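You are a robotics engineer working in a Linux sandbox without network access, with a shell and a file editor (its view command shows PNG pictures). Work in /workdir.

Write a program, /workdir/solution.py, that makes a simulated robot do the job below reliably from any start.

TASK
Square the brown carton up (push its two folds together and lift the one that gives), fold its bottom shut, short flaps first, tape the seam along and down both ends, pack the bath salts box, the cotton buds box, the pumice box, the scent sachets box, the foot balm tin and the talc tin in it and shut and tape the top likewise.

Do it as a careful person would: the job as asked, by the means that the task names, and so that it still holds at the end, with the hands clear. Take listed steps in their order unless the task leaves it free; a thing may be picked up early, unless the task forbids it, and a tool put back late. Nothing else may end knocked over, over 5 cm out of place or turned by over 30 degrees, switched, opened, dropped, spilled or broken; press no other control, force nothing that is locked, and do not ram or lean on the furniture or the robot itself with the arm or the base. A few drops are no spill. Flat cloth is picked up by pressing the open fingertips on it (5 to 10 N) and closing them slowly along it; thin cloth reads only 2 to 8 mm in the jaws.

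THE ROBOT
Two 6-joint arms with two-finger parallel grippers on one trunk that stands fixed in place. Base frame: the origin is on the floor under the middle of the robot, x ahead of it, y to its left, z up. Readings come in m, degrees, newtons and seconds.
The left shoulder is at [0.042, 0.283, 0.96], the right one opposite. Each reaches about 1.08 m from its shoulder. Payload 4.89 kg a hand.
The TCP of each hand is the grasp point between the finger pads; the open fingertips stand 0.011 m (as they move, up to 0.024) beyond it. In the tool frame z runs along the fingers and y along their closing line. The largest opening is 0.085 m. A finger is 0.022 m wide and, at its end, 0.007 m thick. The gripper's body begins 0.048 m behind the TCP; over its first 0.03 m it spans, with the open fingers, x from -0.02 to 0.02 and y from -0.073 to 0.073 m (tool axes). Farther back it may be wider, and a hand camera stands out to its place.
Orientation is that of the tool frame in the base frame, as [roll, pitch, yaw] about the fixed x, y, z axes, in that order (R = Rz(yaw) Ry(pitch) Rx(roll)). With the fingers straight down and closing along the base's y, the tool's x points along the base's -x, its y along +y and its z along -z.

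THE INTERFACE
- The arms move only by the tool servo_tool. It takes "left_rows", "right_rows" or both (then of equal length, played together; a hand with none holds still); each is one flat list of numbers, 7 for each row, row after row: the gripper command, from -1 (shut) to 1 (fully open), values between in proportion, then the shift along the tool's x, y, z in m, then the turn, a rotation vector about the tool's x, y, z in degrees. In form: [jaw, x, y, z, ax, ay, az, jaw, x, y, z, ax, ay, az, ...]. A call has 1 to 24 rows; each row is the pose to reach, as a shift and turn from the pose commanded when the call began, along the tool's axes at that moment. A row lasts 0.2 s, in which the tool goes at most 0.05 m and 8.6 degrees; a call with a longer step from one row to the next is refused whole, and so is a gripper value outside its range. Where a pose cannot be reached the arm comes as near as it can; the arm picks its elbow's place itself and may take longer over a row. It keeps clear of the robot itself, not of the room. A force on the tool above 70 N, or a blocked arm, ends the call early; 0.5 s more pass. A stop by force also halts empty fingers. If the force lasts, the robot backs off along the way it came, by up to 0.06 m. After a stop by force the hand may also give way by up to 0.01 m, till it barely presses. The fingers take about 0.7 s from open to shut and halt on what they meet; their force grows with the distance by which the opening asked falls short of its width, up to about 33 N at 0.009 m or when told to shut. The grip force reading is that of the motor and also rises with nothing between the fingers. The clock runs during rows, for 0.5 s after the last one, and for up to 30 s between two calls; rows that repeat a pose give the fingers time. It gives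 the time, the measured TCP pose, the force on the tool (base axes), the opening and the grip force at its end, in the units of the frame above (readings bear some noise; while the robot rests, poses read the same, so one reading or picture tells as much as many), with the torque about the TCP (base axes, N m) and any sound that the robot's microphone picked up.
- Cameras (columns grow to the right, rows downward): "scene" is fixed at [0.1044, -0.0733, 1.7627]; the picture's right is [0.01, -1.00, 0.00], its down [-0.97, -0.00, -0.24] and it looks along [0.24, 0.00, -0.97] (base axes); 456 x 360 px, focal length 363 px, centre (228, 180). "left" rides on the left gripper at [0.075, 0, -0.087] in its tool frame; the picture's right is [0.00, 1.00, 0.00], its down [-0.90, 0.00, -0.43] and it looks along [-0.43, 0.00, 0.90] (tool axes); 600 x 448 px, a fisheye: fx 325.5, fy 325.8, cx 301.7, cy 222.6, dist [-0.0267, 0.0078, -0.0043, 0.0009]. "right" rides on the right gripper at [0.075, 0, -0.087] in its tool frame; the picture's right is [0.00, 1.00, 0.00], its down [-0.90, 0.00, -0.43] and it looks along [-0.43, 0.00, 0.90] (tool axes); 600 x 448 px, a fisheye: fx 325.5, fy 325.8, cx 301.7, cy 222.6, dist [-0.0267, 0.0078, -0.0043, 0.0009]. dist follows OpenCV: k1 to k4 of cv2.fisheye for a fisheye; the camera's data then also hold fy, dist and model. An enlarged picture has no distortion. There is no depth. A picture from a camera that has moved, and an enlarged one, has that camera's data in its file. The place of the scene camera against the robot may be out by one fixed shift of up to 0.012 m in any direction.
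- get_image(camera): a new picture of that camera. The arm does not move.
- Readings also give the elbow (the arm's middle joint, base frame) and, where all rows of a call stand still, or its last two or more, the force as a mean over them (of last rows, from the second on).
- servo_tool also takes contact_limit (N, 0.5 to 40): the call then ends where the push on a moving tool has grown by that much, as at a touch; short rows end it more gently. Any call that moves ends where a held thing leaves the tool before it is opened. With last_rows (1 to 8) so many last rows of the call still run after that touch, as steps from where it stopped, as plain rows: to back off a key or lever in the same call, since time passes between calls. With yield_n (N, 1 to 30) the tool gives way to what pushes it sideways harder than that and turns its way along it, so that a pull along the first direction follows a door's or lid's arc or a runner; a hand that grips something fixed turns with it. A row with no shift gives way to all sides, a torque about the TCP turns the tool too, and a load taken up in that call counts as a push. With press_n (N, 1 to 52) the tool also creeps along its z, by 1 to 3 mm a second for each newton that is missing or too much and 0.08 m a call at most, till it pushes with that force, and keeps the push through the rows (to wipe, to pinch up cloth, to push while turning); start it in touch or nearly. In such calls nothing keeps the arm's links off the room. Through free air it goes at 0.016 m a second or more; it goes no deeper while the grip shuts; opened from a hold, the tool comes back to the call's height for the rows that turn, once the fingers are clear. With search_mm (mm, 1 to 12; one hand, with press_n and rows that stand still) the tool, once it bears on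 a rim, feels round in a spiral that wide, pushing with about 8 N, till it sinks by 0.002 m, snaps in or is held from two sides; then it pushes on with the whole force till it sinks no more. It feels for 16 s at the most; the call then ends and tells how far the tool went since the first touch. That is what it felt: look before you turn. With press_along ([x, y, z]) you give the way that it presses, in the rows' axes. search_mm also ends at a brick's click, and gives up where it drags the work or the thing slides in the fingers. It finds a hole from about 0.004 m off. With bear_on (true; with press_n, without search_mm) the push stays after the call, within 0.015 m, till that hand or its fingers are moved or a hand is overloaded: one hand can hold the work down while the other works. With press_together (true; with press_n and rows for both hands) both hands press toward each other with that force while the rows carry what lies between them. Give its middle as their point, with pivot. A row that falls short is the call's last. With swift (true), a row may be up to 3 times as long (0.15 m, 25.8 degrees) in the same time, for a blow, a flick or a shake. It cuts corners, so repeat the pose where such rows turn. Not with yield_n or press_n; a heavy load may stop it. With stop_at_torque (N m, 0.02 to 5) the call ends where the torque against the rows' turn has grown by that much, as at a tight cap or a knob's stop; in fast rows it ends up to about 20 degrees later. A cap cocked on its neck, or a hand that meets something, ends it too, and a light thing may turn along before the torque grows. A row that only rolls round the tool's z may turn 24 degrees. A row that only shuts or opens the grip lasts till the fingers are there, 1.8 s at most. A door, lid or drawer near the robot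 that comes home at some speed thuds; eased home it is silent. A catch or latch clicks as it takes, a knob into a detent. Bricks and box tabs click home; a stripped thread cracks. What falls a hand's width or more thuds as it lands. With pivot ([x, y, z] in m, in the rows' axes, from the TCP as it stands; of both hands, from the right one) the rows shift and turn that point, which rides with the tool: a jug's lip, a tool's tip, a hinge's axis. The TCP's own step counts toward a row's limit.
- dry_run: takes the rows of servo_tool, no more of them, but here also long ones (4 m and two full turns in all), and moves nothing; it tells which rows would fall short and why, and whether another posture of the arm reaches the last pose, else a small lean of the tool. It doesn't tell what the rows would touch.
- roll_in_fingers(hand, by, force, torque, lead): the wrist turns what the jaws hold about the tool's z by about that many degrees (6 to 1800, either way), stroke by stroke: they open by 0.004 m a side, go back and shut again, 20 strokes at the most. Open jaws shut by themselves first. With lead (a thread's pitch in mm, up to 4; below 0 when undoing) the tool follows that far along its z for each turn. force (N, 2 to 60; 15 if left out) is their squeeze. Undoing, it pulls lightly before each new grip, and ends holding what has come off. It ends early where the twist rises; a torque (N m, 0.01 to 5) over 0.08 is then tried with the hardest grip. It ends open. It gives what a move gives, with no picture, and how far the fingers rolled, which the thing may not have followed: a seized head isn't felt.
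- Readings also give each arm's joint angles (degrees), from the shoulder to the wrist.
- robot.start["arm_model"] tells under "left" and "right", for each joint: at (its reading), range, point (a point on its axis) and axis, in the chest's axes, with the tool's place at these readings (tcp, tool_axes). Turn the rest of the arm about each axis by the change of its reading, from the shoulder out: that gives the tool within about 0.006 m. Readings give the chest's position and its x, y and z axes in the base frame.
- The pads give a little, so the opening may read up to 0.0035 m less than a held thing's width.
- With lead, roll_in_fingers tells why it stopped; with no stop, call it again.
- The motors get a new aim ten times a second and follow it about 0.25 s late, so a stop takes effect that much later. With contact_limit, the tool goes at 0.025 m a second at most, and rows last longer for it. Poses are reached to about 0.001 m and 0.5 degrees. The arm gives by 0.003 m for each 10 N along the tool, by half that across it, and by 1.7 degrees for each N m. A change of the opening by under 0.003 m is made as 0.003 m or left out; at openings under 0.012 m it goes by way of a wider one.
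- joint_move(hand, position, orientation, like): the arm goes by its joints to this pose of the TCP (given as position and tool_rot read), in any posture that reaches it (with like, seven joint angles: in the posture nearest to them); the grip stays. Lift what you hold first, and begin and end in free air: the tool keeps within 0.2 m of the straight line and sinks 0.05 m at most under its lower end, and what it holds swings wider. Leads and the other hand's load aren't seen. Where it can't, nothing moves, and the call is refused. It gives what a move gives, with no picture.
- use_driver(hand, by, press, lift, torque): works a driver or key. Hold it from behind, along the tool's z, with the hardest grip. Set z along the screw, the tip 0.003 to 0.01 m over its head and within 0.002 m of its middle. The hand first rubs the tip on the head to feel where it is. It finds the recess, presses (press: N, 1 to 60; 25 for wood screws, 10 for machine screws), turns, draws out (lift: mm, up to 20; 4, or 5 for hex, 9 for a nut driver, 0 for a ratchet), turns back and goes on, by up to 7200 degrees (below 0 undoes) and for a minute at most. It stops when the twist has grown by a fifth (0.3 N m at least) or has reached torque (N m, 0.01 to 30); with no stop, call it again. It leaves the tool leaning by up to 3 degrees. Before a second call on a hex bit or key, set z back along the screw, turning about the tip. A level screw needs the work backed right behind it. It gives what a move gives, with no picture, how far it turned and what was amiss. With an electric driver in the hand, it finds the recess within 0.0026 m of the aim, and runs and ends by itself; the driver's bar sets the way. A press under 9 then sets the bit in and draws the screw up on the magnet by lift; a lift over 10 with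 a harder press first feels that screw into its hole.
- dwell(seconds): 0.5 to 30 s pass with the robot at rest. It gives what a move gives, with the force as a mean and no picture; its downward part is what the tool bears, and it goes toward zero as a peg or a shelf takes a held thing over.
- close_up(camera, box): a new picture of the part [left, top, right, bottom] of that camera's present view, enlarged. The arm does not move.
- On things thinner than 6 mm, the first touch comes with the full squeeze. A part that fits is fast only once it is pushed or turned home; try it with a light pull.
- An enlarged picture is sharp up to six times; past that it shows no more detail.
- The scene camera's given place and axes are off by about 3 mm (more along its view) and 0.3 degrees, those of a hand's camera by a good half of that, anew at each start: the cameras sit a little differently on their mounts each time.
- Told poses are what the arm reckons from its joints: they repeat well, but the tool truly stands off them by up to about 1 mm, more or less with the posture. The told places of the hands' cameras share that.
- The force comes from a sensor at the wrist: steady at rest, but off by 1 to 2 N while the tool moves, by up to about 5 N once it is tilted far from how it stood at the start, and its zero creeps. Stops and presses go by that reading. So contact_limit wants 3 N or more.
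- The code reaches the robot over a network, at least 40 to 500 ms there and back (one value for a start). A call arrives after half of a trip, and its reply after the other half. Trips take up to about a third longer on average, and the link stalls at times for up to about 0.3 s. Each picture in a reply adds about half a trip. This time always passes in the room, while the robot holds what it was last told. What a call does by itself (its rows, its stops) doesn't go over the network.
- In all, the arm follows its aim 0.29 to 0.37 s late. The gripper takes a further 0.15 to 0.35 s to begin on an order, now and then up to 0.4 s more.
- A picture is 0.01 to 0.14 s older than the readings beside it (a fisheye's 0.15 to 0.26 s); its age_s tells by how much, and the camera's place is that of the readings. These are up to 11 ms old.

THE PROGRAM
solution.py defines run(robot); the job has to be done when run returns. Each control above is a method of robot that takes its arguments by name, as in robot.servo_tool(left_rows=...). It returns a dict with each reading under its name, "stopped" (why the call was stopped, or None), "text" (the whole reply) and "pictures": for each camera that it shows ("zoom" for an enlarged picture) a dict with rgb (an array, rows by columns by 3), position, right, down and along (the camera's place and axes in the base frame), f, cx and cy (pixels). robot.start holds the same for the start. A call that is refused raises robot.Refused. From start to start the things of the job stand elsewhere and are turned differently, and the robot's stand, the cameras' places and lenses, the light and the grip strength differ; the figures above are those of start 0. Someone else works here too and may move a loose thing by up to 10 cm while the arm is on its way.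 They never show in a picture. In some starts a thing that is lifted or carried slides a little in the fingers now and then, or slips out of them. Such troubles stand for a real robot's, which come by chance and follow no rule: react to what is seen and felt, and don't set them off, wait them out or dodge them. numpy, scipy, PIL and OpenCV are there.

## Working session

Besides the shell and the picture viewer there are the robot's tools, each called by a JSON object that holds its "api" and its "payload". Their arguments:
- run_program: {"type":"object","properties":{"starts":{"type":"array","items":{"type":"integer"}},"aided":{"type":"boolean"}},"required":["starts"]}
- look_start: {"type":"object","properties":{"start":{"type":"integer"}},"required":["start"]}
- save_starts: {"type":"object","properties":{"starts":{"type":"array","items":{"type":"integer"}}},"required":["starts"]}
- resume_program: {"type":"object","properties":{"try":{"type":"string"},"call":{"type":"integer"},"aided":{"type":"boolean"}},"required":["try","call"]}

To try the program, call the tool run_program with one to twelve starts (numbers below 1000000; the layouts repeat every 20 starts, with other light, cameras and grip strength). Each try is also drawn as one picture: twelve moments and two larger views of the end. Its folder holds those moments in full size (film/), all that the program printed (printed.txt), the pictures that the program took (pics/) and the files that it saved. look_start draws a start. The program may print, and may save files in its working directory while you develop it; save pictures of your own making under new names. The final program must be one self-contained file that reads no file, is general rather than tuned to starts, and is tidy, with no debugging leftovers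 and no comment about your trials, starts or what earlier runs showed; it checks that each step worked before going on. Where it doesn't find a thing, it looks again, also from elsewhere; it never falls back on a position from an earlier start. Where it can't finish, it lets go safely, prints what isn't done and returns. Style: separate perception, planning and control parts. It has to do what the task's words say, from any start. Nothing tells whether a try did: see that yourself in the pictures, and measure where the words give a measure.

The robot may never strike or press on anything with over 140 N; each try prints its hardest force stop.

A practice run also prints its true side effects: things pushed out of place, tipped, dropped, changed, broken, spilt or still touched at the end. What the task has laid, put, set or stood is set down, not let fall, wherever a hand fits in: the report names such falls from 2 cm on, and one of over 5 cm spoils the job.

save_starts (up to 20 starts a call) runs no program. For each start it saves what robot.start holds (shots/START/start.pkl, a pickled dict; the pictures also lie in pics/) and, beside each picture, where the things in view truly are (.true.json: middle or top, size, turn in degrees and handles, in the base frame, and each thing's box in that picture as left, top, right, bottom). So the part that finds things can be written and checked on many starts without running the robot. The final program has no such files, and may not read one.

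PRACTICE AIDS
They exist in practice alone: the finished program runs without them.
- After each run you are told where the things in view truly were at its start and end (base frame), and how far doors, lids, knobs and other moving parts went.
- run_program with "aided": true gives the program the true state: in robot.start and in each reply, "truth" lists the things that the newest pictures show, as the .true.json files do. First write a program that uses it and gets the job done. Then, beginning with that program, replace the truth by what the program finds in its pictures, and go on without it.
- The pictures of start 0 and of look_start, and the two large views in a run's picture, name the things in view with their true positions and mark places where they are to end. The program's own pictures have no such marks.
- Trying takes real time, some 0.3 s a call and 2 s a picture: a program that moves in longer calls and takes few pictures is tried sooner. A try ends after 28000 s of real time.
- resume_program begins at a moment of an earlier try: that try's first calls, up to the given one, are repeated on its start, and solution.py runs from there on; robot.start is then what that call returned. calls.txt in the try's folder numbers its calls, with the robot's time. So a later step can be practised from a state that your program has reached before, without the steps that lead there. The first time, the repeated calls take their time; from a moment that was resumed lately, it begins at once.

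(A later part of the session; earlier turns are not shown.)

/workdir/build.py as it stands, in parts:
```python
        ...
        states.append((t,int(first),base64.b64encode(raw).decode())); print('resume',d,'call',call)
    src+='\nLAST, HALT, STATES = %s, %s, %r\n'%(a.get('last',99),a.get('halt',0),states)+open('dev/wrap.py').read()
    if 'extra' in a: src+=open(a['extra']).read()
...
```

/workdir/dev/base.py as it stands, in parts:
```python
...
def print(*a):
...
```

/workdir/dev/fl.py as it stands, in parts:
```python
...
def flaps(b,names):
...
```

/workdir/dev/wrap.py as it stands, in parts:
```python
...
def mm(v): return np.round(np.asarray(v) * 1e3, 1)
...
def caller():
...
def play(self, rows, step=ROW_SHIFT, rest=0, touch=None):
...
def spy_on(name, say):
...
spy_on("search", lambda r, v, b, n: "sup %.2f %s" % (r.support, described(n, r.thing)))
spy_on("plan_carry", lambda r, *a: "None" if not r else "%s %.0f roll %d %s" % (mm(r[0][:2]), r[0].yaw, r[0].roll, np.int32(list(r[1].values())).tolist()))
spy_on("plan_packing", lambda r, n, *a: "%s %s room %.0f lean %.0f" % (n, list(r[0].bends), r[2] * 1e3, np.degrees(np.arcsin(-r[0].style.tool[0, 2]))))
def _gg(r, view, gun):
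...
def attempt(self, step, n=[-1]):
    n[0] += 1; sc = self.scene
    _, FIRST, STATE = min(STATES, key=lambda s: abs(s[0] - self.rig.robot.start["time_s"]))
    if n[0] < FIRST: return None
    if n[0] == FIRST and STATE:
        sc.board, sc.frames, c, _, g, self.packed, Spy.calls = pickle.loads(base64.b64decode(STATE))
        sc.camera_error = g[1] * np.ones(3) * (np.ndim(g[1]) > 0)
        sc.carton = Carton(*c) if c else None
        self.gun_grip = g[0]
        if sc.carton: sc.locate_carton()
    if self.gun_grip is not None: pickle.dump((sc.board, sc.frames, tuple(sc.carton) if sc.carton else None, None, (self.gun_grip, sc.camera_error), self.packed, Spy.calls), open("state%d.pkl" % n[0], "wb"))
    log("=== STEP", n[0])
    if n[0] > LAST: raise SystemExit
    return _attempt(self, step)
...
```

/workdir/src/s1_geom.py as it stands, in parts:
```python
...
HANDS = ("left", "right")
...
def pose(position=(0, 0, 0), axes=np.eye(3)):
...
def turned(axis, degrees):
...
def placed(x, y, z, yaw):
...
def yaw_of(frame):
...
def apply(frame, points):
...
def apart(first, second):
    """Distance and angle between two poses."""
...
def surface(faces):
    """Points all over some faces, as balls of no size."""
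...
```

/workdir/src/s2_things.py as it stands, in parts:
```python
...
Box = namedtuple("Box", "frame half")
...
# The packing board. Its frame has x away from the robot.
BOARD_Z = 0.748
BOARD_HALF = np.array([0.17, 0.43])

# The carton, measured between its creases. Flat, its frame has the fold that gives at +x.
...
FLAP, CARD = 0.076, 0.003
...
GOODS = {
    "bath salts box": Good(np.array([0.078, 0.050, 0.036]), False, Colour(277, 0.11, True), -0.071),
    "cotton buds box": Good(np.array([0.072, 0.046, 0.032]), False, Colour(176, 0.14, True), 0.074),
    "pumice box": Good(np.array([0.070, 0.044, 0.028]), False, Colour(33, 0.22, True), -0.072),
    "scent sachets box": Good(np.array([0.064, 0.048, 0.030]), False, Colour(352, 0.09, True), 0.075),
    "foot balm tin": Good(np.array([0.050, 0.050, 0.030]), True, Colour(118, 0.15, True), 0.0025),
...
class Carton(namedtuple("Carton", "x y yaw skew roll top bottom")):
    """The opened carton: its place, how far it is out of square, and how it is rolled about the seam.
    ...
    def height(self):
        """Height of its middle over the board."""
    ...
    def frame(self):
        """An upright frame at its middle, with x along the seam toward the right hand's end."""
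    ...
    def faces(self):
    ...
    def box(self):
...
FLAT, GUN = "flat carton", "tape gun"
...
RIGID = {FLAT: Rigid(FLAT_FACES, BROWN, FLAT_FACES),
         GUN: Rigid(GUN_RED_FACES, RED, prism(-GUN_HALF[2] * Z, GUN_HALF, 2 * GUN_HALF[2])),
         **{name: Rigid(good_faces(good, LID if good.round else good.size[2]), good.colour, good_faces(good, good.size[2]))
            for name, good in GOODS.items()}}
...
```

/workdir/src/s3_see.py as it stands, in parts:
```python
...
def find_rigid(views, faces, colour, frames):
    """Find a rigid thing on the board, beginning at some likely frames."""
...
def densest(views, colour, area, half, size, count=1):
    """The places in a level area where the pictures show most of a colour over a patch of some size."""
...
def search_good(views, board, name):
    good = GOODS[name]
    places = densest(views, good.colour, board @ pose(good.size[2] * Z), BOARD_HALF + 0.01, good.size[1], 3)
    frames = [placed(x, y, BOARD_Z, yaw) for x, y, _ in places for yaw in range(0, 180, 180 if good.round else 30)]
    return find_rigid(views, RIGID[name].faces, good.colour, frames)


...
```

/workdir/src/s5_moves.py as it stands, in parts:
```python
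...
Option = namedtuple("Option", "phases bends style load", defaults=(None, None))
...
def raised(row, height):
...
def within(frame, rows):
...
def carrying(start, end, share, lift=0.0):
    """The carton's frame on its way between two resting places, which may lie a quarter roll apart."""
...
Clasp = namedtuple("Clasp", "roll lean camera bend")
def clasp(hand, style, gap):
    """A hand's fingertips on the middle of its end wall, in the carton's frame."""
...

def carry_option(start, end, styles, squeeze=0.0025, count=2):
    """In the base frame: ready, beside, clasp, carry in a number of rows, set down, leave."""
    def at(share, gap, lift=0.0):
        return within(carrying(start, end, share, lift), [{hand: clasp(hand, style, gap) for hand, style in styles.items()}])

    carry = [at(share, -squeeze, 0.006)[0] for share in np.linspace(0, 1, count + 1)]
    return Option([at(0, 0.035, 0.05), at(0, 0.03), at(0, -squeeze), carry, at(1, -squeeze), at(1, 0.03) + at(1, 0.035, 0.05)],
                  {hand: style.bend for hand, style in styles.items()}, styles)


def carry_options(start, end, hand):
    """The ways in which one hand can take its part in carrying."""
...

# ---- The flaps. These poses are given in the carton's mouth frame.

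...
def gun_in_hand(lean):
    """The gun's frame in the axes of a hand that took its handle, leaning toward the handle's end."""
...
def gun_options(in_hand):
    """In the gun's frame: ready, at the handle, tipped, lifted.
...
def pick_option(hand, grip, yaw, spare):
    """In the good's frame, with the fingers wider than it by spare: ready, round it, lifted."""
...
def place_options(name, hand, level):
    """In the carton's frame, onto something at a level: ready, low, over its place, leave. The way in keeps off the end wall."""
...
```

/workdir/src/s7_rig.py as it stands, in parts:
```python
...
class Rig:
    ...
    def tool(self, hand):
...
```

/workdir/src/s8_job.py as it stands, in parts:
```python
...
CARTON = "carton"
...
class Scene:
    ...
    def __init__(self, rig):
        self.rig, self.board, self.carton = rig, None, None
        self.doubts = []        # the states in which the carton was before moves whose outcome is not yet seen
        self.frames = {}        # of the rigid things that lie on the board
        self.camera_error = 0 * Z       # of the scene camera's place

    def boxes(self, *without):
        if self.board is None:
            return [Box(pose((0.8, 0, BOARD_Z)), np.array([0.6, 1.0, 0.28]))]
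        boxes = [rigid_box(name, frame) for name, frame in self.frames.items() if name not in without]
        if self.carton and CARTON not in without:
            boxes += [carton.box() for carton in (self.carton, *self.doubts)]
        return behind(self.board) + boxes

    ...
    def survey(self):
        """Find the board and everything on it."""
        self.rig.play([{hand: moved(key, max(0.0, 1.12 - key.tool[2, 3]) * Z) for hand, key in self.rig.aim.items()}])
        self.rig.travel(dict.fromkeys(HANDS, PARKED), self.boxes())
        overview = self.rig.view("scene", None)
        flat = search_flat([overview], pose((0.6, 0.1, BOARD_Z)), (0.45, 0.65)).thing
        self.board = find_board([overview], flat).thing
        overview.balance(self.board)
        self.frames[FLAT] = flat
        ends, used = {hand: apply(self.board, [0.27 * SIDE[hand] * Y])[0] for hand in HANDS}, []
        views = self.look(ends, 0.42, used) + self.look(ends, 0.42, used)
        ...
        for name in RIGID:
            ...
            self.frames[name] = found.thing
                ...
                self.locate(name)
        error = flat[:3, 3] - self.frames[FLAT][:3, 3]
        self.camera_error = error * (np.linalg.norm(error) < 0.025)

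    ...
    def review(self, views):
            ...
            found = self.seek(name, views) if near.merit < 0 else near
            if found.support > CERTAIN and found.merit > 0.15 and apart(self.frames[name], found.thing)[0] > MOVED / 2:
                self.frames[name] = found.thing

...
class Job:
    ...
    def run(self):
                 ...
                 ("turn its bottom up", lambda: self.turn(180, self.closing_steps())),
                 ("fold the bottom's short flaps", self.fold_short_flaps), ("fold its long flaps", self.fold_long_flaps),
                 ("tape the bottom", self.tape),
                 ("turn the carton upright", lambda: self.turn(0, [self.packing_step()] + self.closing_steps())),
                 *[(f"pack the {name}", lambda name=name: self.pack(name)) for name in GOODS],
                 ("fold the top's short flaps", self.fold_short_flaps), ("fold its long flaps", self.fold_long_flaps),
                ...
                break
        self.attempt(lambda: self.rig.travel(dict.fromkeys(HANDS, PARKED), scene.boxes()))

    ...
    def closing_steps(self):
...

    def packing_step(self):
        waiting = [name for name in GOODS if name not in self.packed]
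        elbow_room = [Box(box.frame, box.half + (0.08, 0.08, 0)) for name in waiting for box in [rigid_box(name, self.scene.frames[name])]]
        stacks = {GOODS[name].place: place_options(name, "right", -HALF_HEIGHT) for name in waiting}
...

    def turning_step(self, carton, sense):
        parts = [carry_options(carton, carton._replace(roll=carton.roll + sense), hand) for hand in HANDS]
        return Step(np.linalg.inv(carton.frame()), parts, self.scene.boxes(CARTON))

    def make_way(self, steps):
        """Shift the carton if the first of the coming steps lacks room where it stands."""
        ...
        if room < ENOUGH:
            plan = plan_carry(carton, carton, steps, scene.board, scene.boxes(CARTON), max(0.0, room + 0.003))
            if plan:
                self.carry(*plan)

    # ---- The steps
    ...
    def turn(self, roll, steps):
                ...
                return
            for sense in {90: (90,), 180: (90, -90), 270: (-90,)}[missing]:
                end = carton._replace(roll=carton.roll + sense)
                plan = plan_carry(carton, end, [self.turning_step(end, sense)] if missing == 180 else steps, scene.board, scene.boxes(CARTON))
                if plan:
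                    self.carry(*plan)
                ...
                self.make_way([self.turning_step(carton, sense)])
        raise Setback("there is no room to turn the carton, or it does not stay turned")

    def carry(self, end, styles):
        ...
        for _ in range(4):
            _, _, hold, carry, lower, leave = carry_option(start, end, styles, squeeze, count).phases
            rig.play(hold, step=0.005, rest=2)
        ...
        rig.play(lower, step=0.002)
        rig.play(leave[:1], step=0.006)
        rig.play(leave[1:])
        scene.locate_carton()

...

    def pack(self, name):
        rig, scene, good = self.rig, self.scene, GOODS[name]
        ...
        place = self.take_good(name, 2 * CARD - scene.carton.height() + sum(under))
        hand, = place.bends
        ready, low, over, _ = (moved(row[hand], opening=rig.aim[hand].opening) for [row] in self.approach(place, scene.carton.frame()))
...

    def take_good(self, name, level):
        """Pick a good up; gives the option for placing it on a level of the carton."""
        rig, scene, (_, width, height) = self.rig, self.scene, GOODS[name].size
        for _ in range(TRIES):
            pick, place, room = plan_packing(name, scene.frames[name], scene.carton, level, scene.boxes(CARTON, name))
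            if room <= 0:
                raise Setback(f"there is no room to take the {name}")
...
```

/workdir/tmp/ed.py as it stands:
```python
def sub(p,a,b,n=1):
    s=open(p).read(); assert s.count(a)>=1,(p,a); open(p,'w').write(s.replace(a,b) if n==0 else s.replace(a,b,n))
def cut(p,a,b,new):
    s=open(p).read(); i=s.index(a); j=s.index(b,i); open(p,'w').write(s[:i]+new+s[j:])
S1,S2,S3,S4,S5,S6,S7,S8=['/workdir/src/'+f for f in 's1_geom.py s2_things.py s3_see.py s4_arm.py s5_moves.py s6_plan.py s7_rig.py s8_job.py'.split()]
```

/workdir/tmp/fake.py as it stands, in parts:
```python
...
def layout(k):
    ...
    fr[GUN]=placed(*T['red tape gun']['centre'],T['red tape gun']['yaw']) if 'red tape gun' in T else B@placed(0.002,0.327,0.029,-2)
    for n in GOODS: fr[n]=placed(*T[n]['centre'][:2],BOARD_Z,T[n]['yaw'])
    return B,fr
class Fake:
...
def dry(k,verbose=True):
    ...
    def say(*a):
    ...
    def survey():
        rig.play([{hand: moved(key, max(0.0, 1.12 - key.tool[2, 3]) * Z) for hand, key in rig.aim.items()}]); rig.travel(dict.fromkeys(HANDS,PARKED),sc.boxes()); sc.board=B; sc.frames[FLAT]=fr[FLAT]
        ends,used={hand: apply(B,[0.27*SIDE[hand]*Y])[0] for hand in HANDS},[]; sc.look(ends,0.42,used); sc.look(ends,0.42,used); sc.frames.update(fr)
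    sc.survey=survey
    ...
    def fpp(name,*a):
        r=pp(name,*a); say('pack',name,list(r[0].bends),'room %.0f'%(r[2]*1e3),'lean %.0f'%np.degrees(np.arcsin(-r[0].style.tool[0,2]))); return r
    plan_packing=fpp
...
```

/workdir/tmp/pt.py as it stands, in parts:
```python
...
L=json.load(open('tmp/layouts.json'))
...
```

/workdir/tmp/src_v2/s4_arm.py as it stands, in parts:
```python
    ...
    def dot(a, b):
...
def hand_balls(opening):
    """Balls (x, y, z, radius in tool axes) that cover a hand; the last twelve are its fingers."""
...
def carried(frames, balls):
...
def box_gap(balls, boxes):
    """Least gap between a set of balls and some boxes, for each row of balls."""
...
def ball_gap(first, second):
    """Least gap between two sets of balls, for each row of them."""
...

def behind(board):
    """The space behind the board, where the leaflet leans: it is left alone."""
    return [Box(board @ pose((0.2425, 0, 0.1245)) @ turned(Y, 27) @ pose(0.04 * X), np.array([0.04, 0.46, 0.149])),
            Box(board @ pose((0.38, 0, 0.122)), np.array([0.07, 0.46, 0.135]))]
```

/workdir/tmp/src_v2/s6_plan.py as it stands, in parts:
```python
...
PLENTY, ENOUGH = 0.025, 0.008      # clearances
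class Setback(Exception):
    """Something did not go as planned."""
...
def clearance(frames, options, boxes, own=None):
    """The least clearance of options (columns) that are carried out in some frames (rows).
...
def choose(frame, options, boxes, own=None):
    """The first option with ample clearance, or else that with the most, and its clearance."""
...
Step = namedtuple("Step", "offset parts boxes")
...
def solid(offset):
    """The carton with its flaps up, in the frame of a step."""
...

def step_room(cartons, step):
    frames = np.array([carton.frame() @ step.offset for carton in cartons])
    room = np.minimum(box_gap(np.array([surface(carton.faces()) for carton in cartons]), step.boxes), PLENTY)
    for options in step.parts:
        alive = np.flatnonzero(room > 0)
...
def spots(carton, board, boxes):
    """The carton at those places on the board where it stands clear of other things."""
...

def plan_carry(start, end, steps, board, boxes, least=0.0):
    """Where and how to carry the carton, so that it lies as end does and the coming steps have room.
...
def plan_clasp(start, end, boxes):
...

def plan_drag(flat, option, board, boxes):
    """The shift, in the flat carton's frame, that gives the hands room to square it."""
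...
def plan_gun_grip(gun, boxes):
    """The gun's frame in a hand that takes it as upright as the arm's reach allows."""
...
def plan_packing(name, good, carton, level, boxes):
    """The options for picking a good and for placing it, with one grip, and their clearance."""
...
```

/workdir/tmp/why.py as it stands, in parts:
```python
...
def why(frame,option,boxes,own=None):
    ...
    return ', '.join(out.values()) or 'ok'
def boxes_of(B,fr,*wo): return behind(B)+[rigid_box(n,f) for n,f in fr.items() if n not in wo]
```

```bash
cd /workdir && sed -i 's|found.thing)\[0\] > MOVED / 2:|found.thing)[0] > MOVED:|' src/s8_job.py && cat > tmp/d1.py <<'E'
exec(open('tmp/why.py').read())
def setup(k,spot,roll):
    B,fr=layout(k); fr.pop(FLAT); fake=Fake(k); job=Job(fake); sc=job.scene; sc.board=B; sc.frames=fr
    f=B@placed(spot[0]/1e3,spot[1]/1e3,0,spot[2]); sc.carton=Carton(f[0,3],f[1,3],yaw_of(f),0,roll,(0,0),(90,90)); job.gun_grip=plan_gun_grip(fr[GUN],sc.boxes(GUN)); return job,sc,B
def rel(B,c): f=np.linalg.inv(B)@c.frame(); return '%4.0f %4.0f %4.0f'%(f[0,3]*1e3,f[1,3]*1e3,yaw_of(f))
if __name__=='__main__':
  for k,spot in ((0,(-30,-40,-130)),(18,(-30,-40,-130)),(17,(-60,-40,-130)),(13,(0,-40,-110))):
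    job,sc,B=setup(k,spot,-90); end=sc.carton._replace(roll=0); P=spots(end,B,sc.boxes(CARTON)); r=step_room(P,job.packing_step())
    print(k,'board',B[:2,3],yaw_of(B),len(P),(r>0).sum(),{n[:4]:np.int32((np.linalg.inv(B)@f)[:2,3]*1e3).tolist() for n,f in sc.frames.items()})
    for i in np.argsort(-r)[:6]:
        walls=carried(np.linalg.inv(sc.carton.frame()),surface(sc.carton.faces())); way=np.array([carrying(sc.carton,P[i],s) for s in (0.25,0.5,0.75)])
        st,room=plan_clasp(sc.carton,P[i],sc.boxes(CARTON))
        print('  ',rel(B,P[i]),'%.0f'%(r[i]*1e3),'way %.0f'%(1e3*box_gap(carried(way,walls),sc.boxes(CARTON)).min()),'clasp %.0f'%(room*1e3),np.int32(list(st.values())).tolist(),why(pose(),carry_option(sc.carton,P[i],st),sc.boxes(CARTON)))
E
time python3 tmp/d1.py
```

```text
0 board [0.405 0.095] 0.0 189 127 {'tape': [1, 326], 'bath': [-3, -251], 'cott': [111, -270], 'pumi': [-148, -378], 'scen': [10, -407], 'foot': [-71, -388], 'talc': [-114, -298]}
     30  120  -90 24 way 43 clasp -1 [[-30, 48, -1, 1]] l:box2@7 -36, l:j3=161@5 -1, l:level@7 12
    -90    0  -90 24 way 42 clasp -0 [[-90, 55, 1, 1]] l:box0@0 -89, l:j3=160@6 -0, l:level@2 9
    -90  120  -90 24 way 64 clasp -2 [[-75, 48, -1, 1]] l:box0@1 -89, l:j3=161@6 -2, l:hand-arm@5 9
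    -90   80  -90 24 way 56 clasp -0 [[-60, 65, -1, 1]] l:box0@1 -87, l:hand-arm@8 -13, l:j3=160@6 -0
    -60    0  -70 24 way 46 clasp -17 [[-90, 28, 1, 1]] l:box1@1 -94, l:wrist-arm@7 -38, l:j3=169@7 -17
    -60   80  -90 24 way 55 clasp -1 [[-75, 48, -1, 1]] l:box0@1 -89, l:j3=160@6 -1, l:wrist-arm@6 16
18 board [0.444 0.04 ] 0.0 200 127 {'tape': [3, 327], 'bath': [123, -357], 'cott': [126, -263], 'pumi': [-26, -383], 'scen': [3, -262], 'foot': [-66, -303], 'talc': [-160, -267]}
     60   40  -90 24 way 36 clasp -2 [[-30, 28, 1, 1]] l:trunk@7 -8, l:box2@6 -4, l:j4=266@7 5
     30   80 -110 24 way 42 clasp -5 [[0, 48, -1, 1]] l:box2@6 -53, l:level@6 -15, l:swing@5 -5
    -90  120  -90 24 way 64 clasp -1 [[-75, 48, -1, 1]] l:box0@1 -89, l:j3=160@6 -1, l:wrist-arm@6 17
    -60   40  -70 24 way 65 clasp -7 [[-90, 28, 1, 1]] l:box1@1 -102, l:j3=164@7 -7, l:wrist-arm@7 -5
    -60   40  -80 24 way 62 clasp -1 [[-90, 48, -1, 1]] l:box0@1 -89, l:j3=161@7 -1, l:level@1 9
    -60    0  -90 24 way 53 clasp -4 [[-45, 65, -1, 1]] l:box0@1 -76, l:j3=162@5 -4, l:wrist-arm@5 5
17 board [0.442 0.087] 0.0 165 93 {'tape': [3, 326], 'bath': [123, -354], 'cott': [103, -259], 'pumi': [-56, -385], 'scen': [0, -239], 'foot': [-74, -247], 'talc': [-150, -275]}
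    -60  120  -90 24 way 53 clasp -3 [[0, 48, -1, 1]] l:box2@6 -45, l:trunk@7 -27, l:level@6 -15
      0   80 -110 24 way 44 clasp -0 [[-45, 38, 1, 1]] l:box0@1 -22, l:j6=-172@8 -0
     30   80  -60 24 way 57 clasp -5 [[-90, 38, 1, 1]] l:box0@3 -89, l:j3=162@7 -5, l:wrist-arm@7 2
    -60  120 -100 24 way 52 clasp -3 [[-15, 65, -1, 1]] l:box2@6 -36, l:level@6 -6
    -60   40  -90 24 way 40 clasp -0 [[-75, 38, 1, 1]] l:box0@2 -85, l:j3=160@6 -0, l:wrist-arm@6 17
    -60   80  -70 24 way 51 clasp -8 [[-90, 28, 1, 1]] l:box0@2 -88, l:j3=164@7 -8, l:wrist-arm@7 -5
13 board [0.393 0.133] 0.6051084530117158 188 108 {'tape': [0, 331], 'bath': [80, -330], 'cott': [50, -240], 'pumi': [-22, -332], 'scen': [-79, -248], 'foot': [-45, -404], 'talc': [-163, -285]}
     30  120  -90 24 way 32 clasp -4 [[0, 28, 1, -1]] l:trunk@6 -152, l:level@6 -105, l:box2@6 -53
    -90   40  -90 24 way 55 clasp -1 [[-90, 38, 1, 1]] l:box0@0 -88, l:j3=160@6 -1, l:level@1 9
    -90  120  -90 24 way 59 clasp -6 [[-75, 38, 1, 1]] l:box0@3 -89, l:j3=163@6 -6, l:j6=-174@8 -5
    -90   80  -90 24 way 59 clasp -1 [[-45, 65, -1, 1]] l:hand-arm@8 -27, l:box2@7 -24, l:j3=161@6 -1
    -60  120  -90 24 way 52 clasp -0 [[-75, 38, 1, 1]] l:box0@3 -89, l:j3=160@6 -0, l:j6=-167@8 9
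    -60   80  -90 24 way 52 clasp -6 [[-75, 55, 1, 1]] l:box0@1 -75, l:j6=-175@8 -6
real	0m7.415s
user	0m7.502s
sys	0m0.094s
```

```bash
cd /workdir && cat > tmp/e.py <<'E'
exec(open('tmp/ed.py').read())
cut(S5,'def carry_option(','# ---- The flaps.','''def clasp_option(styles, roll=0):
    """In the frame of a carton that has been rolled since it was clasped: ready, beside, in touch."""
    def row(gap):
        return within(turned(X, roll), [{hand: clasp(hand, style, gap) for hand, style in styles.items()}])[0]

    return Option([[raised(row(0.035), 0.05)], [row(0.03)], [row(0)]], {hand: style.bend for hand, style in styles.items()}, styles)


def carry_option(start, end, styles, squeeze=0.0025, count=2):
    """In the base frame: ready, beside, clasp, carry in a number of rows, set down, let go, leave."""
    def at(share, lift=0.0):
        return within(carrying(start, end, share, lift), [{hand: clasp(hand, style, -squeeze) for hand, style in styles.items()}])

    first, last = clasp_option(styles), clasp_option(styles, end.roll - start.roll)
    carry = [at(share, 0.006)[0] for share in np.linspace(0, 1, count + 1)]
    return first._replace(phases=[within(start.frame(), phase) for phase in first.phases[:2]] + [at(0), carry, at(1)]
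                          + [within(end.frame(), phase) for phase in last.phases[1::-1]])


def clasp_styles(carton, roll, hand):
    """The ways in which a hand can clasp the carton, clear of its flaps, to roll it by some angle."""
    walls = carried(np.linalg.inv(carton.frame()), surface(carton.faces()))
    styles = [Clasp(tilt - roll / 2, lean, camera, bend) for bend in (1, -1) for tilt in (0, -15, 15, -30, 30, -45, 45)
              for lean, camera in ((38, 1), (48, -1), (28, 1), (55, 1), (65, -1))]
    return [style for style in styles if ball_gap(carried(clasp(hand, style, 0).tool, hand_balls(0.055)[:-12]), walls) > 0.006]


''')
cut(S6,'def plan_carry(','def plan_drag','''def merit_of(room):
    return np.maximum(room, 0) + np.clip(room, 0, ENOUGH) + ENOUGH * (room > 0)


def plan_carry(start, end, steps, board, boxes, least=-np.inf):
    """Where and how to carry the carton, so that it lies as end does and the coming steps have room.

    The first step must get more clearance than least. Gives the plan's worth, the place and each hand's clasp.
    """
    roll, styles = end.roll - start.roll, {}
    for hand in HANDS:
        options = [clasp_option({hand: style}) for style in clasp_styles(start, roll, hand)]
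        styles[hand] = [option.style for option, room in zip(options, clearance([start.frame()], options, boxes)[0]) if room > 0]
    places = spots(end, board, boxes) if all(styles.values()) else []
    arrival = step_room(places, Step(pose(), [[clasp_option(style, roll) for style in each] for each in styles.values()], boxes))
    score = np.array([-apart(start.frame(), place.frame()) @ np.array([0.004, 0.00002]) for place in places])
    score, room = np.where(arrival > 0, score, -np.inf), np.where(arrival > 0, PLENTY, -PLENTY)
    for index, step in enumerate(steps):
        alive = np.flatnonzero(room > 0)
        room[alive] = np.minimum(room[alive], step_room([places[i] for i in alive], step))
        score += 0.7 ** index * merit_of(room) - np.where((room <= least) & (index == 0), np.inf, 0)
    best, walls = (-np.inf, None, None), carried(np.linalg.inv(start.frame()), surface(start.faces()))
    hopes = score + 4 * np.minimum(arrival - 1.5 * ENOUGH, 0)
    for index in np.argsort(-hopes)[:40]:
        way = np.array([carrying(start, places[index], share) for share in (0.25, 0.5, 0.75)])
        if hopes[index] > best[0] and box_gap(carried(way, walls), boxes).min() > 0.004:
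            chosen, room = plan_clasp(start, places[index], styles, boxes)
            worth = score[index] + 4 * min(room - 1.5 * ENOUGH, 0)
            if room > 0 and worth > best[0]:
                best = worth, places[index], chosen
    return best


def plan_clasp(start, end, styles, boxes):
    chosen = {}
    for hand in HANDS:
        chosen.update(choose(pose(), [carry_option(start, end, style) for style in styles[hand]], boxes)[0].style)
    return chosen, clearance([pose()], [carry_option(start, end, chosen)], boxes)[0, 0]


''')
sub(S6,'score = np.array([-apart(start.frame(), place.frame()) @ np.array([0.004, 0.00002]) for place in places])','score = np.array([-np.dot(apart(start.frame(), place.frame()), (0.004, 0.00002)) for place in places])')
sub(S6,'''def step_room(cartons, step):
''','''def step_room(cartons, step):
    if not cartons:
        return np.zeros(0)
''')
sub(S8,'''        parts = [carry_options(carton, carton._replace(roll=carton.roll + sense), hand) for hand in HANDS]
''','''        end = carton._replace(roll=carton.roll + sense)
        parts = [[carry_option(carton, end, {hand: style}) for style in clasp_styles(carton, sense, hand)] for hand in HANDS]
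''')
sub(S8,'''            plan = plan_carry(carton, carton, steps, scene.board, scene.boxes(CARTON), max(0.0, room + 0.003))
            if plan:
                self.carry(*plan)
''','''            _, place, styles = plan_carry(carton, carton, steps, scene.board, scene.boxes(CARTON), max(0.0, room + 0.003))
            if place:
                self.carry(place, styles)
''')
cut(S8,'            for sense in {90: (90,)','        raise Setback("there is no room to turn','''            senses, plans = {90: (90,), 180: (90, -90), 270: (-90,)}[missing], []
            for sense in senses:
                end = carton._replace(roll=carton.roll + sense)
                coming = [self.turning_step(end, sense)] if missing == 180 else steps
                plans.append(plan_carry(carton, end, coming, scene.board, scene.boxes(CARTON)))
            _, place, styles = max(plans, key=lambda plan: plan[0])
            if place:
                self.carry(place, styles)
            else:
                self.make_way([self.turning_step(carton, senses[0])])
''')
sub(S8,'_, _, hold, carry, lower, leave = carry_option','_, _, hold, carry, lower, let_go, leave = carry_option')
sub(S8,'''        rig.play(leave[:1], step=0.006)
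        rig.play(leave[1:])
''','''        rig.play(let_go, step=0.006)
        rig.play(leave)
''')
sub('dev/wrap.py','''"None" if not r else "%s %.0f roll %d %s" % (mm(r[0][:2]), r[0].yaw, r[0].roll, np.int32(list(r[1].values())).tolist()))''','''"None" if not r[1] else "%.0f %s %.0f roll %d %s" % (r[0] * 1e3, mm(r[1][:2]), r[1].yaw, r[1].roll, np.int32(list(r[2].values())).tolist()))''')
E
python3 tmp/e.py; cat > tmp/d2.py <<'E'
exec(open('tmp/d1.py').read().replace("__name__=='__main__'","False"))
for k,spot in ((4,(0,40,-90)),(6,(0,0,-70)),(11,(30,40,-100)),(12,(30,0,-110))):
    job,sc,B=setup(k,spot,0); print(k,'board',B[:2,3],yaw_of(B),{n[:4]:np.int32([*(np.linalg.inv(B)@f)[:2,3]*1e3,yaw_of(np.linalg.inv(B)@f)]).tolist() for n,f in sc.frames.items()})
    for name in GOODS:
        under=[GOODS[o].size[2] for o in job.packed if abs(GOODS[o].place-GOODS[name].place)<0.02]; level=2*CARD-sc.carton.height()+sum(under); bx=sc.boxes(CARTON,name)
        pick,place,room=plan_packing(name,sc.frames[name],sc.carton,level,bx)
        if room<0.006:
            print('  ',name,'%.0f'%(room*1e3),list(sc.frames))
            for hand in HANDS:
                for pl in place_options(name,hand,level):
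                    print('      ',hand,'lean %.0f cam %.0f'%(np.degrees(np.arcsin(-pl.style.tool[0,2])),pl.style.tool[0,0]),'place:',why(sc.carton.frame(),pl,bx,solid(pose())),' pick:',[why(sc.frames[name],pick_option(hand,pl.style,y,0.014),bx+[sc.carton.box()]) for y in (0,180)])
        job.packed.append(name); del sc.frames[name]
E
python3 tmp/d2.py
```

```text
4 board [0.555 0.186] 0.2997999654856209 {'tape': [3, 335, -2], 'bath': [-135, -367, -122], 'cott': [103, -249, -90], 'pumi': [195, -397, 3], 'scen': [18, -259, -54], 'foot': [-20, -345, 0], 'talc': [-135, -270, -34]}
   pumice box -11 ['tape gun', 'pumice box', 'scent sachets box', 'foot balm tin', 'talc tin']
       left lean 24 cam 1 place: ok  pick: ['l:reach@0 -180', 'l:box0@1 -15']
       left lean 36 cam 1 place: ok  pick: ['l:reach@0 -180', 'l:box0@1 -12']
       left lean 36 cam -1 place: ok  pick: ['l:reach@0 -180', 'l:box0@1 -12']
       right lean 24 cam 1 place: ok  pick: ['r:box0@1 -55, r:j6=-178@0 -12', 'r:box0@1 -15']
       right lean 36 cam 1 place: ok  pick: ['r:box1@1 -89, r:j6=-179@0 -13', 'r:box0@1 -12']
       right lean 36 cam -1 place: ok  pick: ['r:box1@1 -89', 'r:box0@1 -12, r:j6=-178@0 -11']
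6 board [0.672 0.099] -45.00000000000001 {'tape': [2, 326, -1], 'bath': [89, -376, -91], 'cott': [78, -282, -158], 'pumi': [-37, -334, 178], 'scen': [-8, -267, -91], 'foot': [-149, -375, -63], 'talc': [-103, -239, 134]}
   pumice box 1 ['tape gun', 'pumice box', 'scent sachets box', 'foot balm tin', 'talc tin']
       left lean 24 cam 1 place: ok  pick: ['l:box3@1 -2', 'l:j6=178@0 -12, l:box3@1 -7']
       left lean 36 cam 1 place: ok  pick: ['l:box3@1 -1', 'l:j6=178@0 -13, l:box3@1 -7']
       left lean 36 cam -1 place: ok  pick: ['l:j6=177@0 -11, l:box3@1 -1', 'l:box3@1 -7']
       right lean 24 cam 1 place: ok  pick: ['r:box3@1 -2', 'r:box3@1 -7']
       right lean 36 cam 1 place: ok  pick: ['r:box3@1 -1', 'r:box3@1 -7']
       right lean 36 cam -1 place: ok  pick: ['r:box3@1 -1', 'r:box3@1 -7']
11 board [0.498 0.17 ] 0.5099050147045356 {'tape': [8, 344, -2], 'bath': [110, -352, -90], 'cott': [141, -259, -172], 'pumi': [42, -374, 78], 'scen': [10, -244, -90], 'foot': [-62, -365, -57], 'talc': [-84, -215, 50]}
   bath salts box 1 ['tape gun', 'bath salts box', 'cotton buds box', 'pumice box', 'scent sachets box', 'foot balm tin', 'talc tin']
       left lean 24 cam 1 place: ok  pick: ['l:box4@1 -1, l:j3=20@0 15', 'l:box4@1 -2']
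       left lean 36 cam 1 place: l:own@1 14  pick: ['l:reach@0 -180', 'l:box8@1 -34']
       left lean 36 cam -1 place: l:own@1 14  pick: ['l:reach@0 -180', 'l:box8@1 -34']
       right lean 24 cam 1 place: ok  pick: ['r:box4@1 -1', 'r:box4@1 -2']
       right lean 36 cam 1 place: r:own@1 14  pick: ['r:box4@1 -1', 'r:box4@1 -2']
       right lean 36 cam -1 place: r:own@1 14  pick: ['r:box4@1 -1', 'r:box4@1 -2']
12 board [0.395 0.194] 0.3431413711316733 {'tape': [13, 327, -2], 'bath': [94, -352, 5], 'cott': [145, -239, 116], 'pumi': [12, -369, -90], 'scen': [34, -259, -176], 'foot': [-137, -397, -101], 'talc': [-130, -256, 34]}
   cotton buds box 3 ['tape gun', 'cotton buds box', 'pumice box', 'scent sachets box', 'foot balm tin', 'talc tin']
       left lean -36 cam 1 place: l:own@2 10  pick: ['l:box0@1 -11', 'l:box7@1 -59']
       left lean -36 cam -1 place: l:own@2 10  pick: ['l:box0@1 -16', 'l:box7@1 -59']
       left lean -24 cam -1 place: ok  pick: ['l:box0@1 -5', 'l:box7@1 -16']
       right lean -36 cam 1 place: r:own@2 10  pick: ['r:box0@1 -11', 'r:box7@1 -26']
       right lean -36 cam -1 place: r:own@2 10, r:j6=164@0 16  pick: ['r:box0@1 -16', 'r:box7@1 -26']
       right lean -24 cam -1 place: ok  pick: ['r:box0@1 -5', 'r:box7@1 3']
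```

```bash
cd /workdir && cat > tmp/d3.py <<'E'
exec(open('tmp/fake.py').read().split("if __name__")[0])
for k in range(20):
    B,fr=layout(k); Bi=np.linalg.inv(B); T=L[str(k)]
    print(k,'B',np.int32([*B[:2,3]*1e3,yaw_of(B)]),' '.join('%s%s'%(n[:4],np.int32([*apply(Bi,[t['centre']])[0,:2]*1e3,t['foot_top_z'][0]*1e3-748]).tolist()) for n,t in T.items() if (n in GOODS and (abs(t['foot_top_z'][0]-.748)>.001 or (np.abs(apply(Bi,[t['centre']])[0,:2])>BOARD_HALF-0.015).any())) or 'leaf' in n or 'sheet' in n or 'card' in n))
print([n for n in L['4']])
ims=[cv2.imread(sorted(glob.glob(f'shots/{k}/pics/*scene.png'))[0]) for k in (4,7,12,18,6,9)]
cv2.imwrite('tmp/m.png',np.vstack([np.hstack(ims[:3]),np.hstack(ims[3:])]))
E
python3 tmp/d3.py
```

```text
0 B [405  95   0] cart[318, -159, -8]
1 B [455 195   0] cart[313, -88, -8]
2 B [672  99 -45] cart[312, -175, -8]
3 B [455 195   0] cart[296, -196, -8]
4 B [554 186   0] pumi[195, -397, -8]
5 B [466 195   0] cart[305, -147, -8]
6 B [672  99 -45] cart[313, -166, -8]
7 B [812 106 -45] cart[334, -209, -8]
8 B [455 195   0] cart[290, -155, -8]
9 B [444 246   0] cart[317, -142, -8]
10 B [672  99 -45] cart[333, -160, -8]
11 B [497 169   0] 
12 B [395 193   0] cart[339, -137, -8]
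13 B [393 133   0] talc[-163, -285, 0] cart[332, -124, -8]
14 B [672  99 -45] cart[331, -185, -8]
15 B [455  45   0] 
16 B [555 195   0] 
17 B [442  87   0] cart[333, -177, -8]
18 B [444  40   0] talc[-160, -267, 0] cart[323, -133, -8]
19 B [405  95   0] foot[-157, -340, 0] cart[302, -155, -8]
['brown carton', 'bath salts box', 'brown carton inside', 'cotton buds box', 'pumice box', 'scent sachets box', 'foot balm tin', 'talc tin', 'red tape gun', 'brown carton left top flap', 'brown carton left wall', 'brown carton front top flap', 'brown carton left bottom flap', 'brown carton right wall', 'brown carton right top flap', 'brown carton right bottom flap']
```

View /workdir/tmp/m.png

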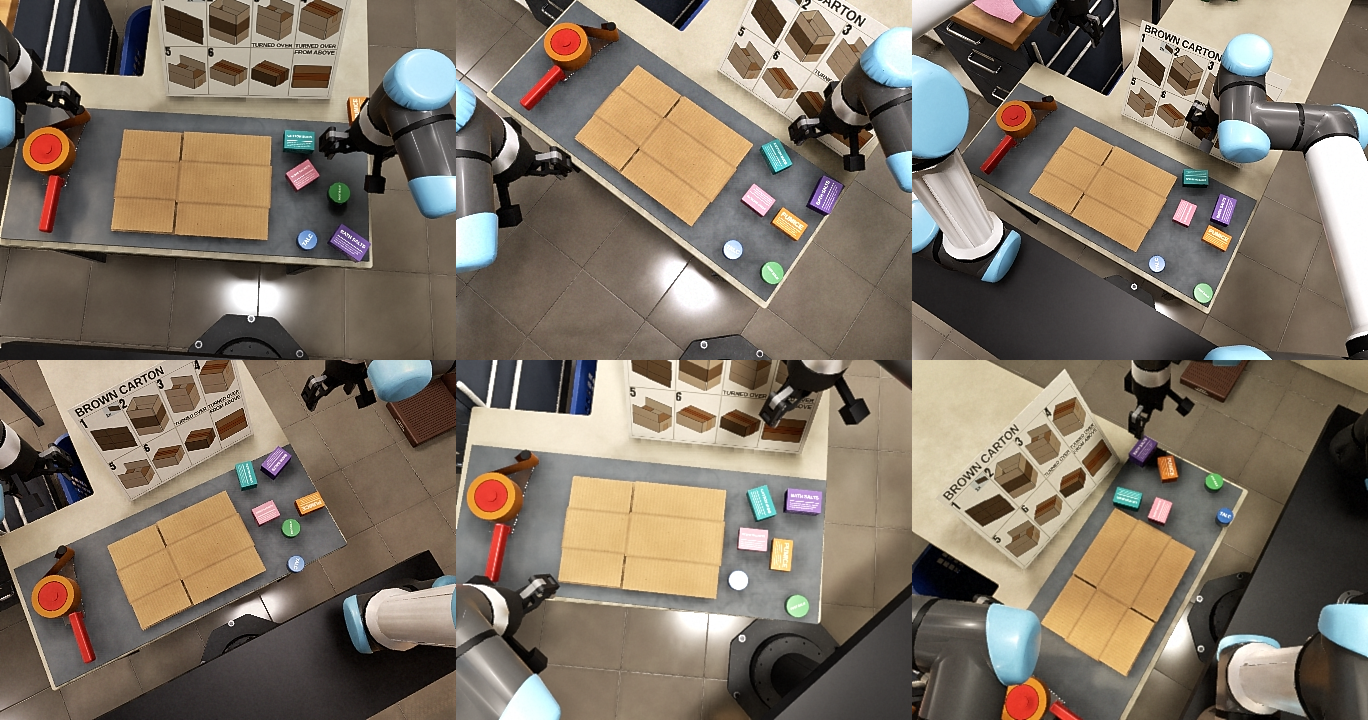

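```bash
cd /workdir && cat > tmp/e.py <<'E'
exec(open('tmp/ed.py').read())
sub(S2,'''BOARD_Z = 0.748
BOARD_HALF = np.array([0.17, 0.43])
''','''TABLE_Z, BOARD_Z = 0.740, 0.748
BOARD_HALF = np.array([0.17, 0.43])
''')
cut(S3,'    places = densest(views, good.colour','    return find_rigid(views, RIGID[name].faces, good.colour','''    places = densest(views, good.colour, board @ pose((0.025, 0, good.size[2])), BOARD_HALF + (0.04, 0.02), good.size[1], 4)
    frames = [placed(x, y, BOARD_Z, yaw) for x, y, _ in places for yaw in range(0, 180, 180 if good.round else 30)]
    found = find_rigid(views, RIGID[name].faces, good.colour, frames)
    if (np.abs(np.linalg.inv(board) @ found.thing)[:2, 3] < BOARD_HALF + 0.012).all():
        return found
    frames = [pose((TABLE_Z - BOARD_Z) * Z) @ found.thing]
''')
cut(S4,'def behind(board)','\n\n# ====' if False else '    return [Box(board @ pose((0.2425','''def behind(board, frames):
    """The space behind the board, where the leaflet leans. It is left alone, but for where a thing stands in it."""
    places = [(np.linalg.inv(board) @ frame)[:2, 3] for frame in frames]
    ends = np.array([max([-0.46] + [y + 0.06 for x, y in places if x > BOARD_HALF[0] and y < 0]), 0.46])
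    middle, half = board @ pose(ends.mean() * Y), np.ptp(ends) / 2
''')
s=open(S4).read(); i=s.index('    return [Box(board @ pose((0.2425')
open(S4,'w').write(s[:i]+'''    return [Box(middle @ pose((0.2425, 0, 0.1245)) @ turned(Y, 27) @ pose(0.04 * X), np.array([0.04, half, 0.149])),
            Box(middle @ pose((0.38, 0, 0.122)), np.array([0.07, half, 0.135]))]


''')
sub(S8,'return behind(self.board) + boxes','return behind(self.board, self.places.values()) + boxes')
sub(S8,'''        self.camera_error = 0 * Z ''','''        self.places = {}        # where they lay at first
        self.camera_error = 0 * Z ''')
sub(S8,'''        error = flat[:3, 3]''','''        self.places = dict(self.frames)
        error = flat[:3, 3]''')
cut(S8,'                 *[(f"pack the {name}"','        self.attempt(lambda','''                 *[("pack the goods", self.pack_one)] * len(GOODS),
                 ("fold the top's short flaps", self.fold_short_flaps), ("fold the top's long flaps", self.fold_long_flaps),
                 ("tape the top", self.tape)]
        for index, (_, step) in enumerate(steps):
            trouble = self.attempt(step)
            if trouble:
                print(f"Stopped: {trouble}. Not done: " + "; ".join(dict(steps[index:])) + ".")
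                print("Not packed: " + (", ".join(self.waiting()) or "nothing") + ".")
                break
''')
sub(S8,'("fold its long flaps", self.fold_long_flaps),\n                 ("tape the bottom"','("fold the bottom\'s long flaps", self.fold_long_flaps),\n                 ("tape the bottom"')
sub(S8,'''    def packing_step(self):
        waiting = [name for name in GOODS if name not in self.packed]
''','''    def waiting(self):
        return [name for name in GOODS if name not in self.packed]

    def packing_step(self):
        waiting = self.waiting()
''')
cut(S8,'    def pack(self, name):','        hand, = place.bends','''    def packing_plan(self, name):
        scene = self.scene
        under = [GOODS[other].size[2] for other in self.packed if abs(GOODS[other].place - GOODS[name].place) < 0.02]
        level = 2 * CARD - scene.carton.height() + sum(under)
        return plan_packing(name, scene.frames[name], scene.carton, level, scene.boxes(CARTON, name))

    def pack_one(self):
        """Pack the next good that the fingers have room to take."""
        rig, scene = self.rig, self.scene
        self.make_way([self.packing_step()])
        name = max(self.waiting(), key=lambda name: min(self.packing_plan(name)[2], 0.004))
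        good, place = GOODS[name], self.take_good(name)
''')
sub(S8,'''    def take_good(self, name, level):
        """Pick a good up; gives the option for placing it on a level of the carton."""''','''    def take_good(self, name):
        """Pick a good up; gives the option for placing it."""''')
sub(S8,'plan_packing(name, scene.frames[name], scene.carton, level, scene.boxes(CARTON, name))\n            if room','self.packing_plan(name)\n            if room')
sub('tmp/fake.py',"fr[n]=placed(*T[n]['centre'][:2],BOARD_Z,T[n]['yaw'])","fr[n]=placed(*T[n]['centre'][:2],T[n]['foot_top_z'][0],T[n]['yaw'])")
sub('tmp/fake.py',"sc.frames.update(fr)","sc.frames.update(fr); sc.places=dict(fr)")
sub('tmp/fake.py',"r=pp(name,*a); say(","r=pp(name,*a); sys._getframe(2).f_code.co_name=='take_good' and say(")
sub('tmp/why.py',"behind(B)","behind(B,fr.values())")
sub('dev/wrap.py',"        sc.carton = Carton(*c) if c else None\n","        sc.carton = Carton(*c) if c else None; sc.places = dict(sc.frames)\n")
sub('dev/wrap.py','''spy_on("plan_packing", lambda r, n, *a: "%s''','''spy_on("plan_packing", lambda r, n, *a: "take_good" in caller() and "%s''')
E
python3 tmp/e.py; tail -12 src/s4_arm.py; ./fk.sh "0 13 17 18 4 7" "1 3 5 9 12 19" 150
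```

```text
    return (balls[..., 2] - balls[..., 3]).min(-1) - BOARD_Z


def behind(board, frames):
    """The space behind the board, where the leaflet leans. It is left alone, but for where a thing stands in it."""
    places = [(np.linalg.inv(board) @ frame)[:2, 3] for frame in frames]
    ends = np.array([max([-0.46] + [y + 0.06 for x, y in places if x > BOARD_HALF[0] and y < 0]), 0.46])
    middle, half = board @ pose(ends.mean() * Y), np.ptp(ends) / 2
    return [Box(middle @ pose((0.2425, 0, 0.1245)) @ turned(Y, 27) @ pose(0.04 * X), np.array([0.04, half, 0.149])),
            Box(middle @ pose((0.38, 0, 0.122)), np.array([0.07, half, 0.135]))]


start 0
    458   26 pack pumice box ['left'] room 6 lean 36
0 sim 824 s, 272 calls, cpu 33 s; gun lean 0
start 13
     79    7 carry roll -180 to -30 80 -90 [[15, 48, -1, 1], [30, 48, -1, 1]] room 9
    206   16 take_gun room 6 [0] {'left': 1}
    369   28 pack bath salts box ['left'] room 7 lean 24
    449   30 pack pumice box ['right'] room 9 lean 36
    710   39 take_gun room 6 [0] {'left': 1}
13 sim 835 s, 279 calls, cpu 40 s; gun lean 0
start 17
    499   32 pack scent sachets box ['right'] room 7 lean -24
17 sim 815 s, 274 calls, cpu 36 s; gun lean 0
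start 18
18 sim 808 s, 274 calls, cpu 48 s; gun lean 0
start 4
4 sim 800 s, 268 calls, cpu 54 s; gun lean 0
start 7
     79    2 carry roll -180 to -30 -120 -60 [[60, 28, 1, 1], [90, 38, 1, -1]] room 4
    206   11 <genexpr> room -6 [40] {'left': -1, 'right': 1}
    206   11 SETBACK Setback: the arms have no room ['tape', '<genexpr>', 'fpo', 'pick_option']
    215   13 <genexpr> room -6 [40] {'left': -1, 'right': 1}
    215   13 SETBACK Setback: the arms have no room ['tape', '<genexpr>', 'fpo', 'pick_option']
    224   15 <genexpr> room -6 [40] {'left': -1, 'right': 1}
    224   15 SETBACK Setback: the arms have no room ['tape', '<genexpr>', 'fpo', 'pick_option']
   JUMP left [-10.148  54.55   14.496  83.792  77.883 -38.574] [-10.297     nan     nan     nan  77.845 -38.722]
   JUMP left [-10.148  54.55   14.496  83.792  77.883 -38.574] [-10.297     nan     nan     nan  77.845 -38.722]
   JUMP left [-10.148  54.55   14.496  83.792  77.883 -38.574] [-10.297     nan     nan     nan  77.845 -38.722]
Stopped: the arms have no room. Not done: tape the bottom; turn the carton upright; pack the goods; fold the top's short flaps; fold the top's long flaps; tape the top.
Not packed: bath salts box, cotton buds box, pumice box, scent sachets box, foot balm tin, talc tin.
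7 sim 231 s, 66 calls, cpu 15 s; gun lean 24
start 1
1 sim 806 s, 278 calls, cpu 44 s; gun lean 0
start 3
     92    1 square room 2 0 {'left': 1, 'right': 1}
3 sim 912 s, 302 calls, cpu 40 s; gun lean 0
start 5
    423   29 pack pumice box ['right'] room 4 lean 36
    465   29 pack scent sachets box ['right'] room 4 lean -24
    657   34 <genexpr> room 9 [0] {'left': -1, 'right': 1}
5 sim 775 s, 262 calls, cpu 37 s; gun lean 0
start 9
    567   39 pack bath salts box ['right'] room 3 lean 24
9 sim 827 s, 277 calls, cpu 47 s; gun lean 0
start 12
    592   36 pack cotton buds box ['right'] room 2 lean -24
12 sim 832 s, 278 calls, cpu 42 s; gun lean 0
start 19
19 sim 814 s, 269 calls, cpu 34 s; gun lean 0
```

```bash
cd /workdir && cat > tmp/d4.py <<'E'
exec(open('tmp/d1.py').read().replace("__name__=='__main__'","False"))
job,sc,B=setup(7,(-30,-120,-60),-180); sc.carton=sc.carton._replace(bottom=(85,44))
print({n[:4]:np.int32([*(np.linalg.inv(B)@f)[:2,3]*1e3,yaw_of(np.linalg.inv(B)@f)]).tolist() for n,f in sc.frames.items()})
print('gun',[ (l,why(sc.frames[GUN],o,sc.boxes(GUN,CARTON))) for l in (0,12,24,36) for o in gun_options(gun_in_hand(l))[:1]])
for lean in (12,24,36):
  job.gun_grip=gun_in_hand(lean); st=job.closing_steps()[2]; P=spots(sc.carton,B,sc.boxes(CARTON)); fr=np.array([p.frame()@st.offset for p in P])
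  R=np.array([clearance(fr,o,st.boxes,solid(st.offset)).max(-1) for o in st.parts]).T
  print('lean',lean,len(P),(R>0).sum(0))
  for i in np.argsort(-R.min(1))[:5]:
    s,room=plan_clasp(sc.carton,P[i],{h:[{h:x} for x in clasp_styles(sc.carton,0,h)] for h in HANDS},sc.boxes(CARTON))
    print('  ',rel(B,P[i]),np.int32(R[i]*1e3),'carry %.0f'%(room*1e3),why(pose(),carry_option(sc.carton,P[i],s),sc.boxes(CARTON)),'|',why(fr[i],st.parts[0][0],st.boxes))
E
python3 tmp/d4.py
```

```text
{'tape': [2, 326, -1], 'bath': [119, -403, 9], 'cott': [129, -256, -116], 'pumi': [12, -374, -89], 'scen': [14, -284, 88], 'foot': [-102, -405, -104], 'talc': [-116, -304, -79]}
gun [(0, 'l:reach@0 -180'), (12, 'l:reach@2 -180, l:j3=14@0 4'), (24, 'l:reach@2 -180'), (36, 'l:reach@3 -180')]
lean 12 208 [55 65 22]
    -30 -120  -90 [21 13 21] carry 25 ok | ok
    -60 -120  -90 [17 13 17] carry 25 ok | l:swing@9 18
    -60  -80  -90 [14 12 14] carry 25 ok | l:swing@9 14
    -90 -120  -90 [13 12 13] carry 25 ok | l:swing@9 13
    -90  -80  -90 [10 12 10] carry 25 ok | l:swing@9 10
lean 24 208 [25 66  9]
    -30 -120  -80 [15 -2 15] carry 25 ok | l:swing@9 15
    -60 -120  -70 [24 -4 24] carry 25 ok | ok
    -30 -120  -70 [25 -6 24] carry 25 ok | ok
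    -30  -80  -80 [ 3 -7  3] carry 25 ok | l:j3=14@11 4, l:swing@9 13
      0 -120  -80 [19 -7 19] carry 25 ok | l:swing@9 19
lean 36 208 [ 2 67  2]
    -30 -120  -70 [ 9 -6  9] carry 25 ok | l:j4=-57@11 9, l:swing@9 13
    -60 -120  -70 [ 9 -8  9] carry 25 ok | l:swing@9 9, l:j4=-57@11 10
    -60  -80  -70 [ -3 -35  -3] carry 25 ok | l:j4=-64@11 -4, l:swing@9 8
    -30  -80  -70 [ -7 -49  -7] carry 25 ok | l:j4=-66@11 -7, l:swing@9 11
      0  -80  -70 [-21 -66 -21] carry 25 ok | l:j4=-73@11 -22, l:j3=16@0 8, l:swing@9 14
```

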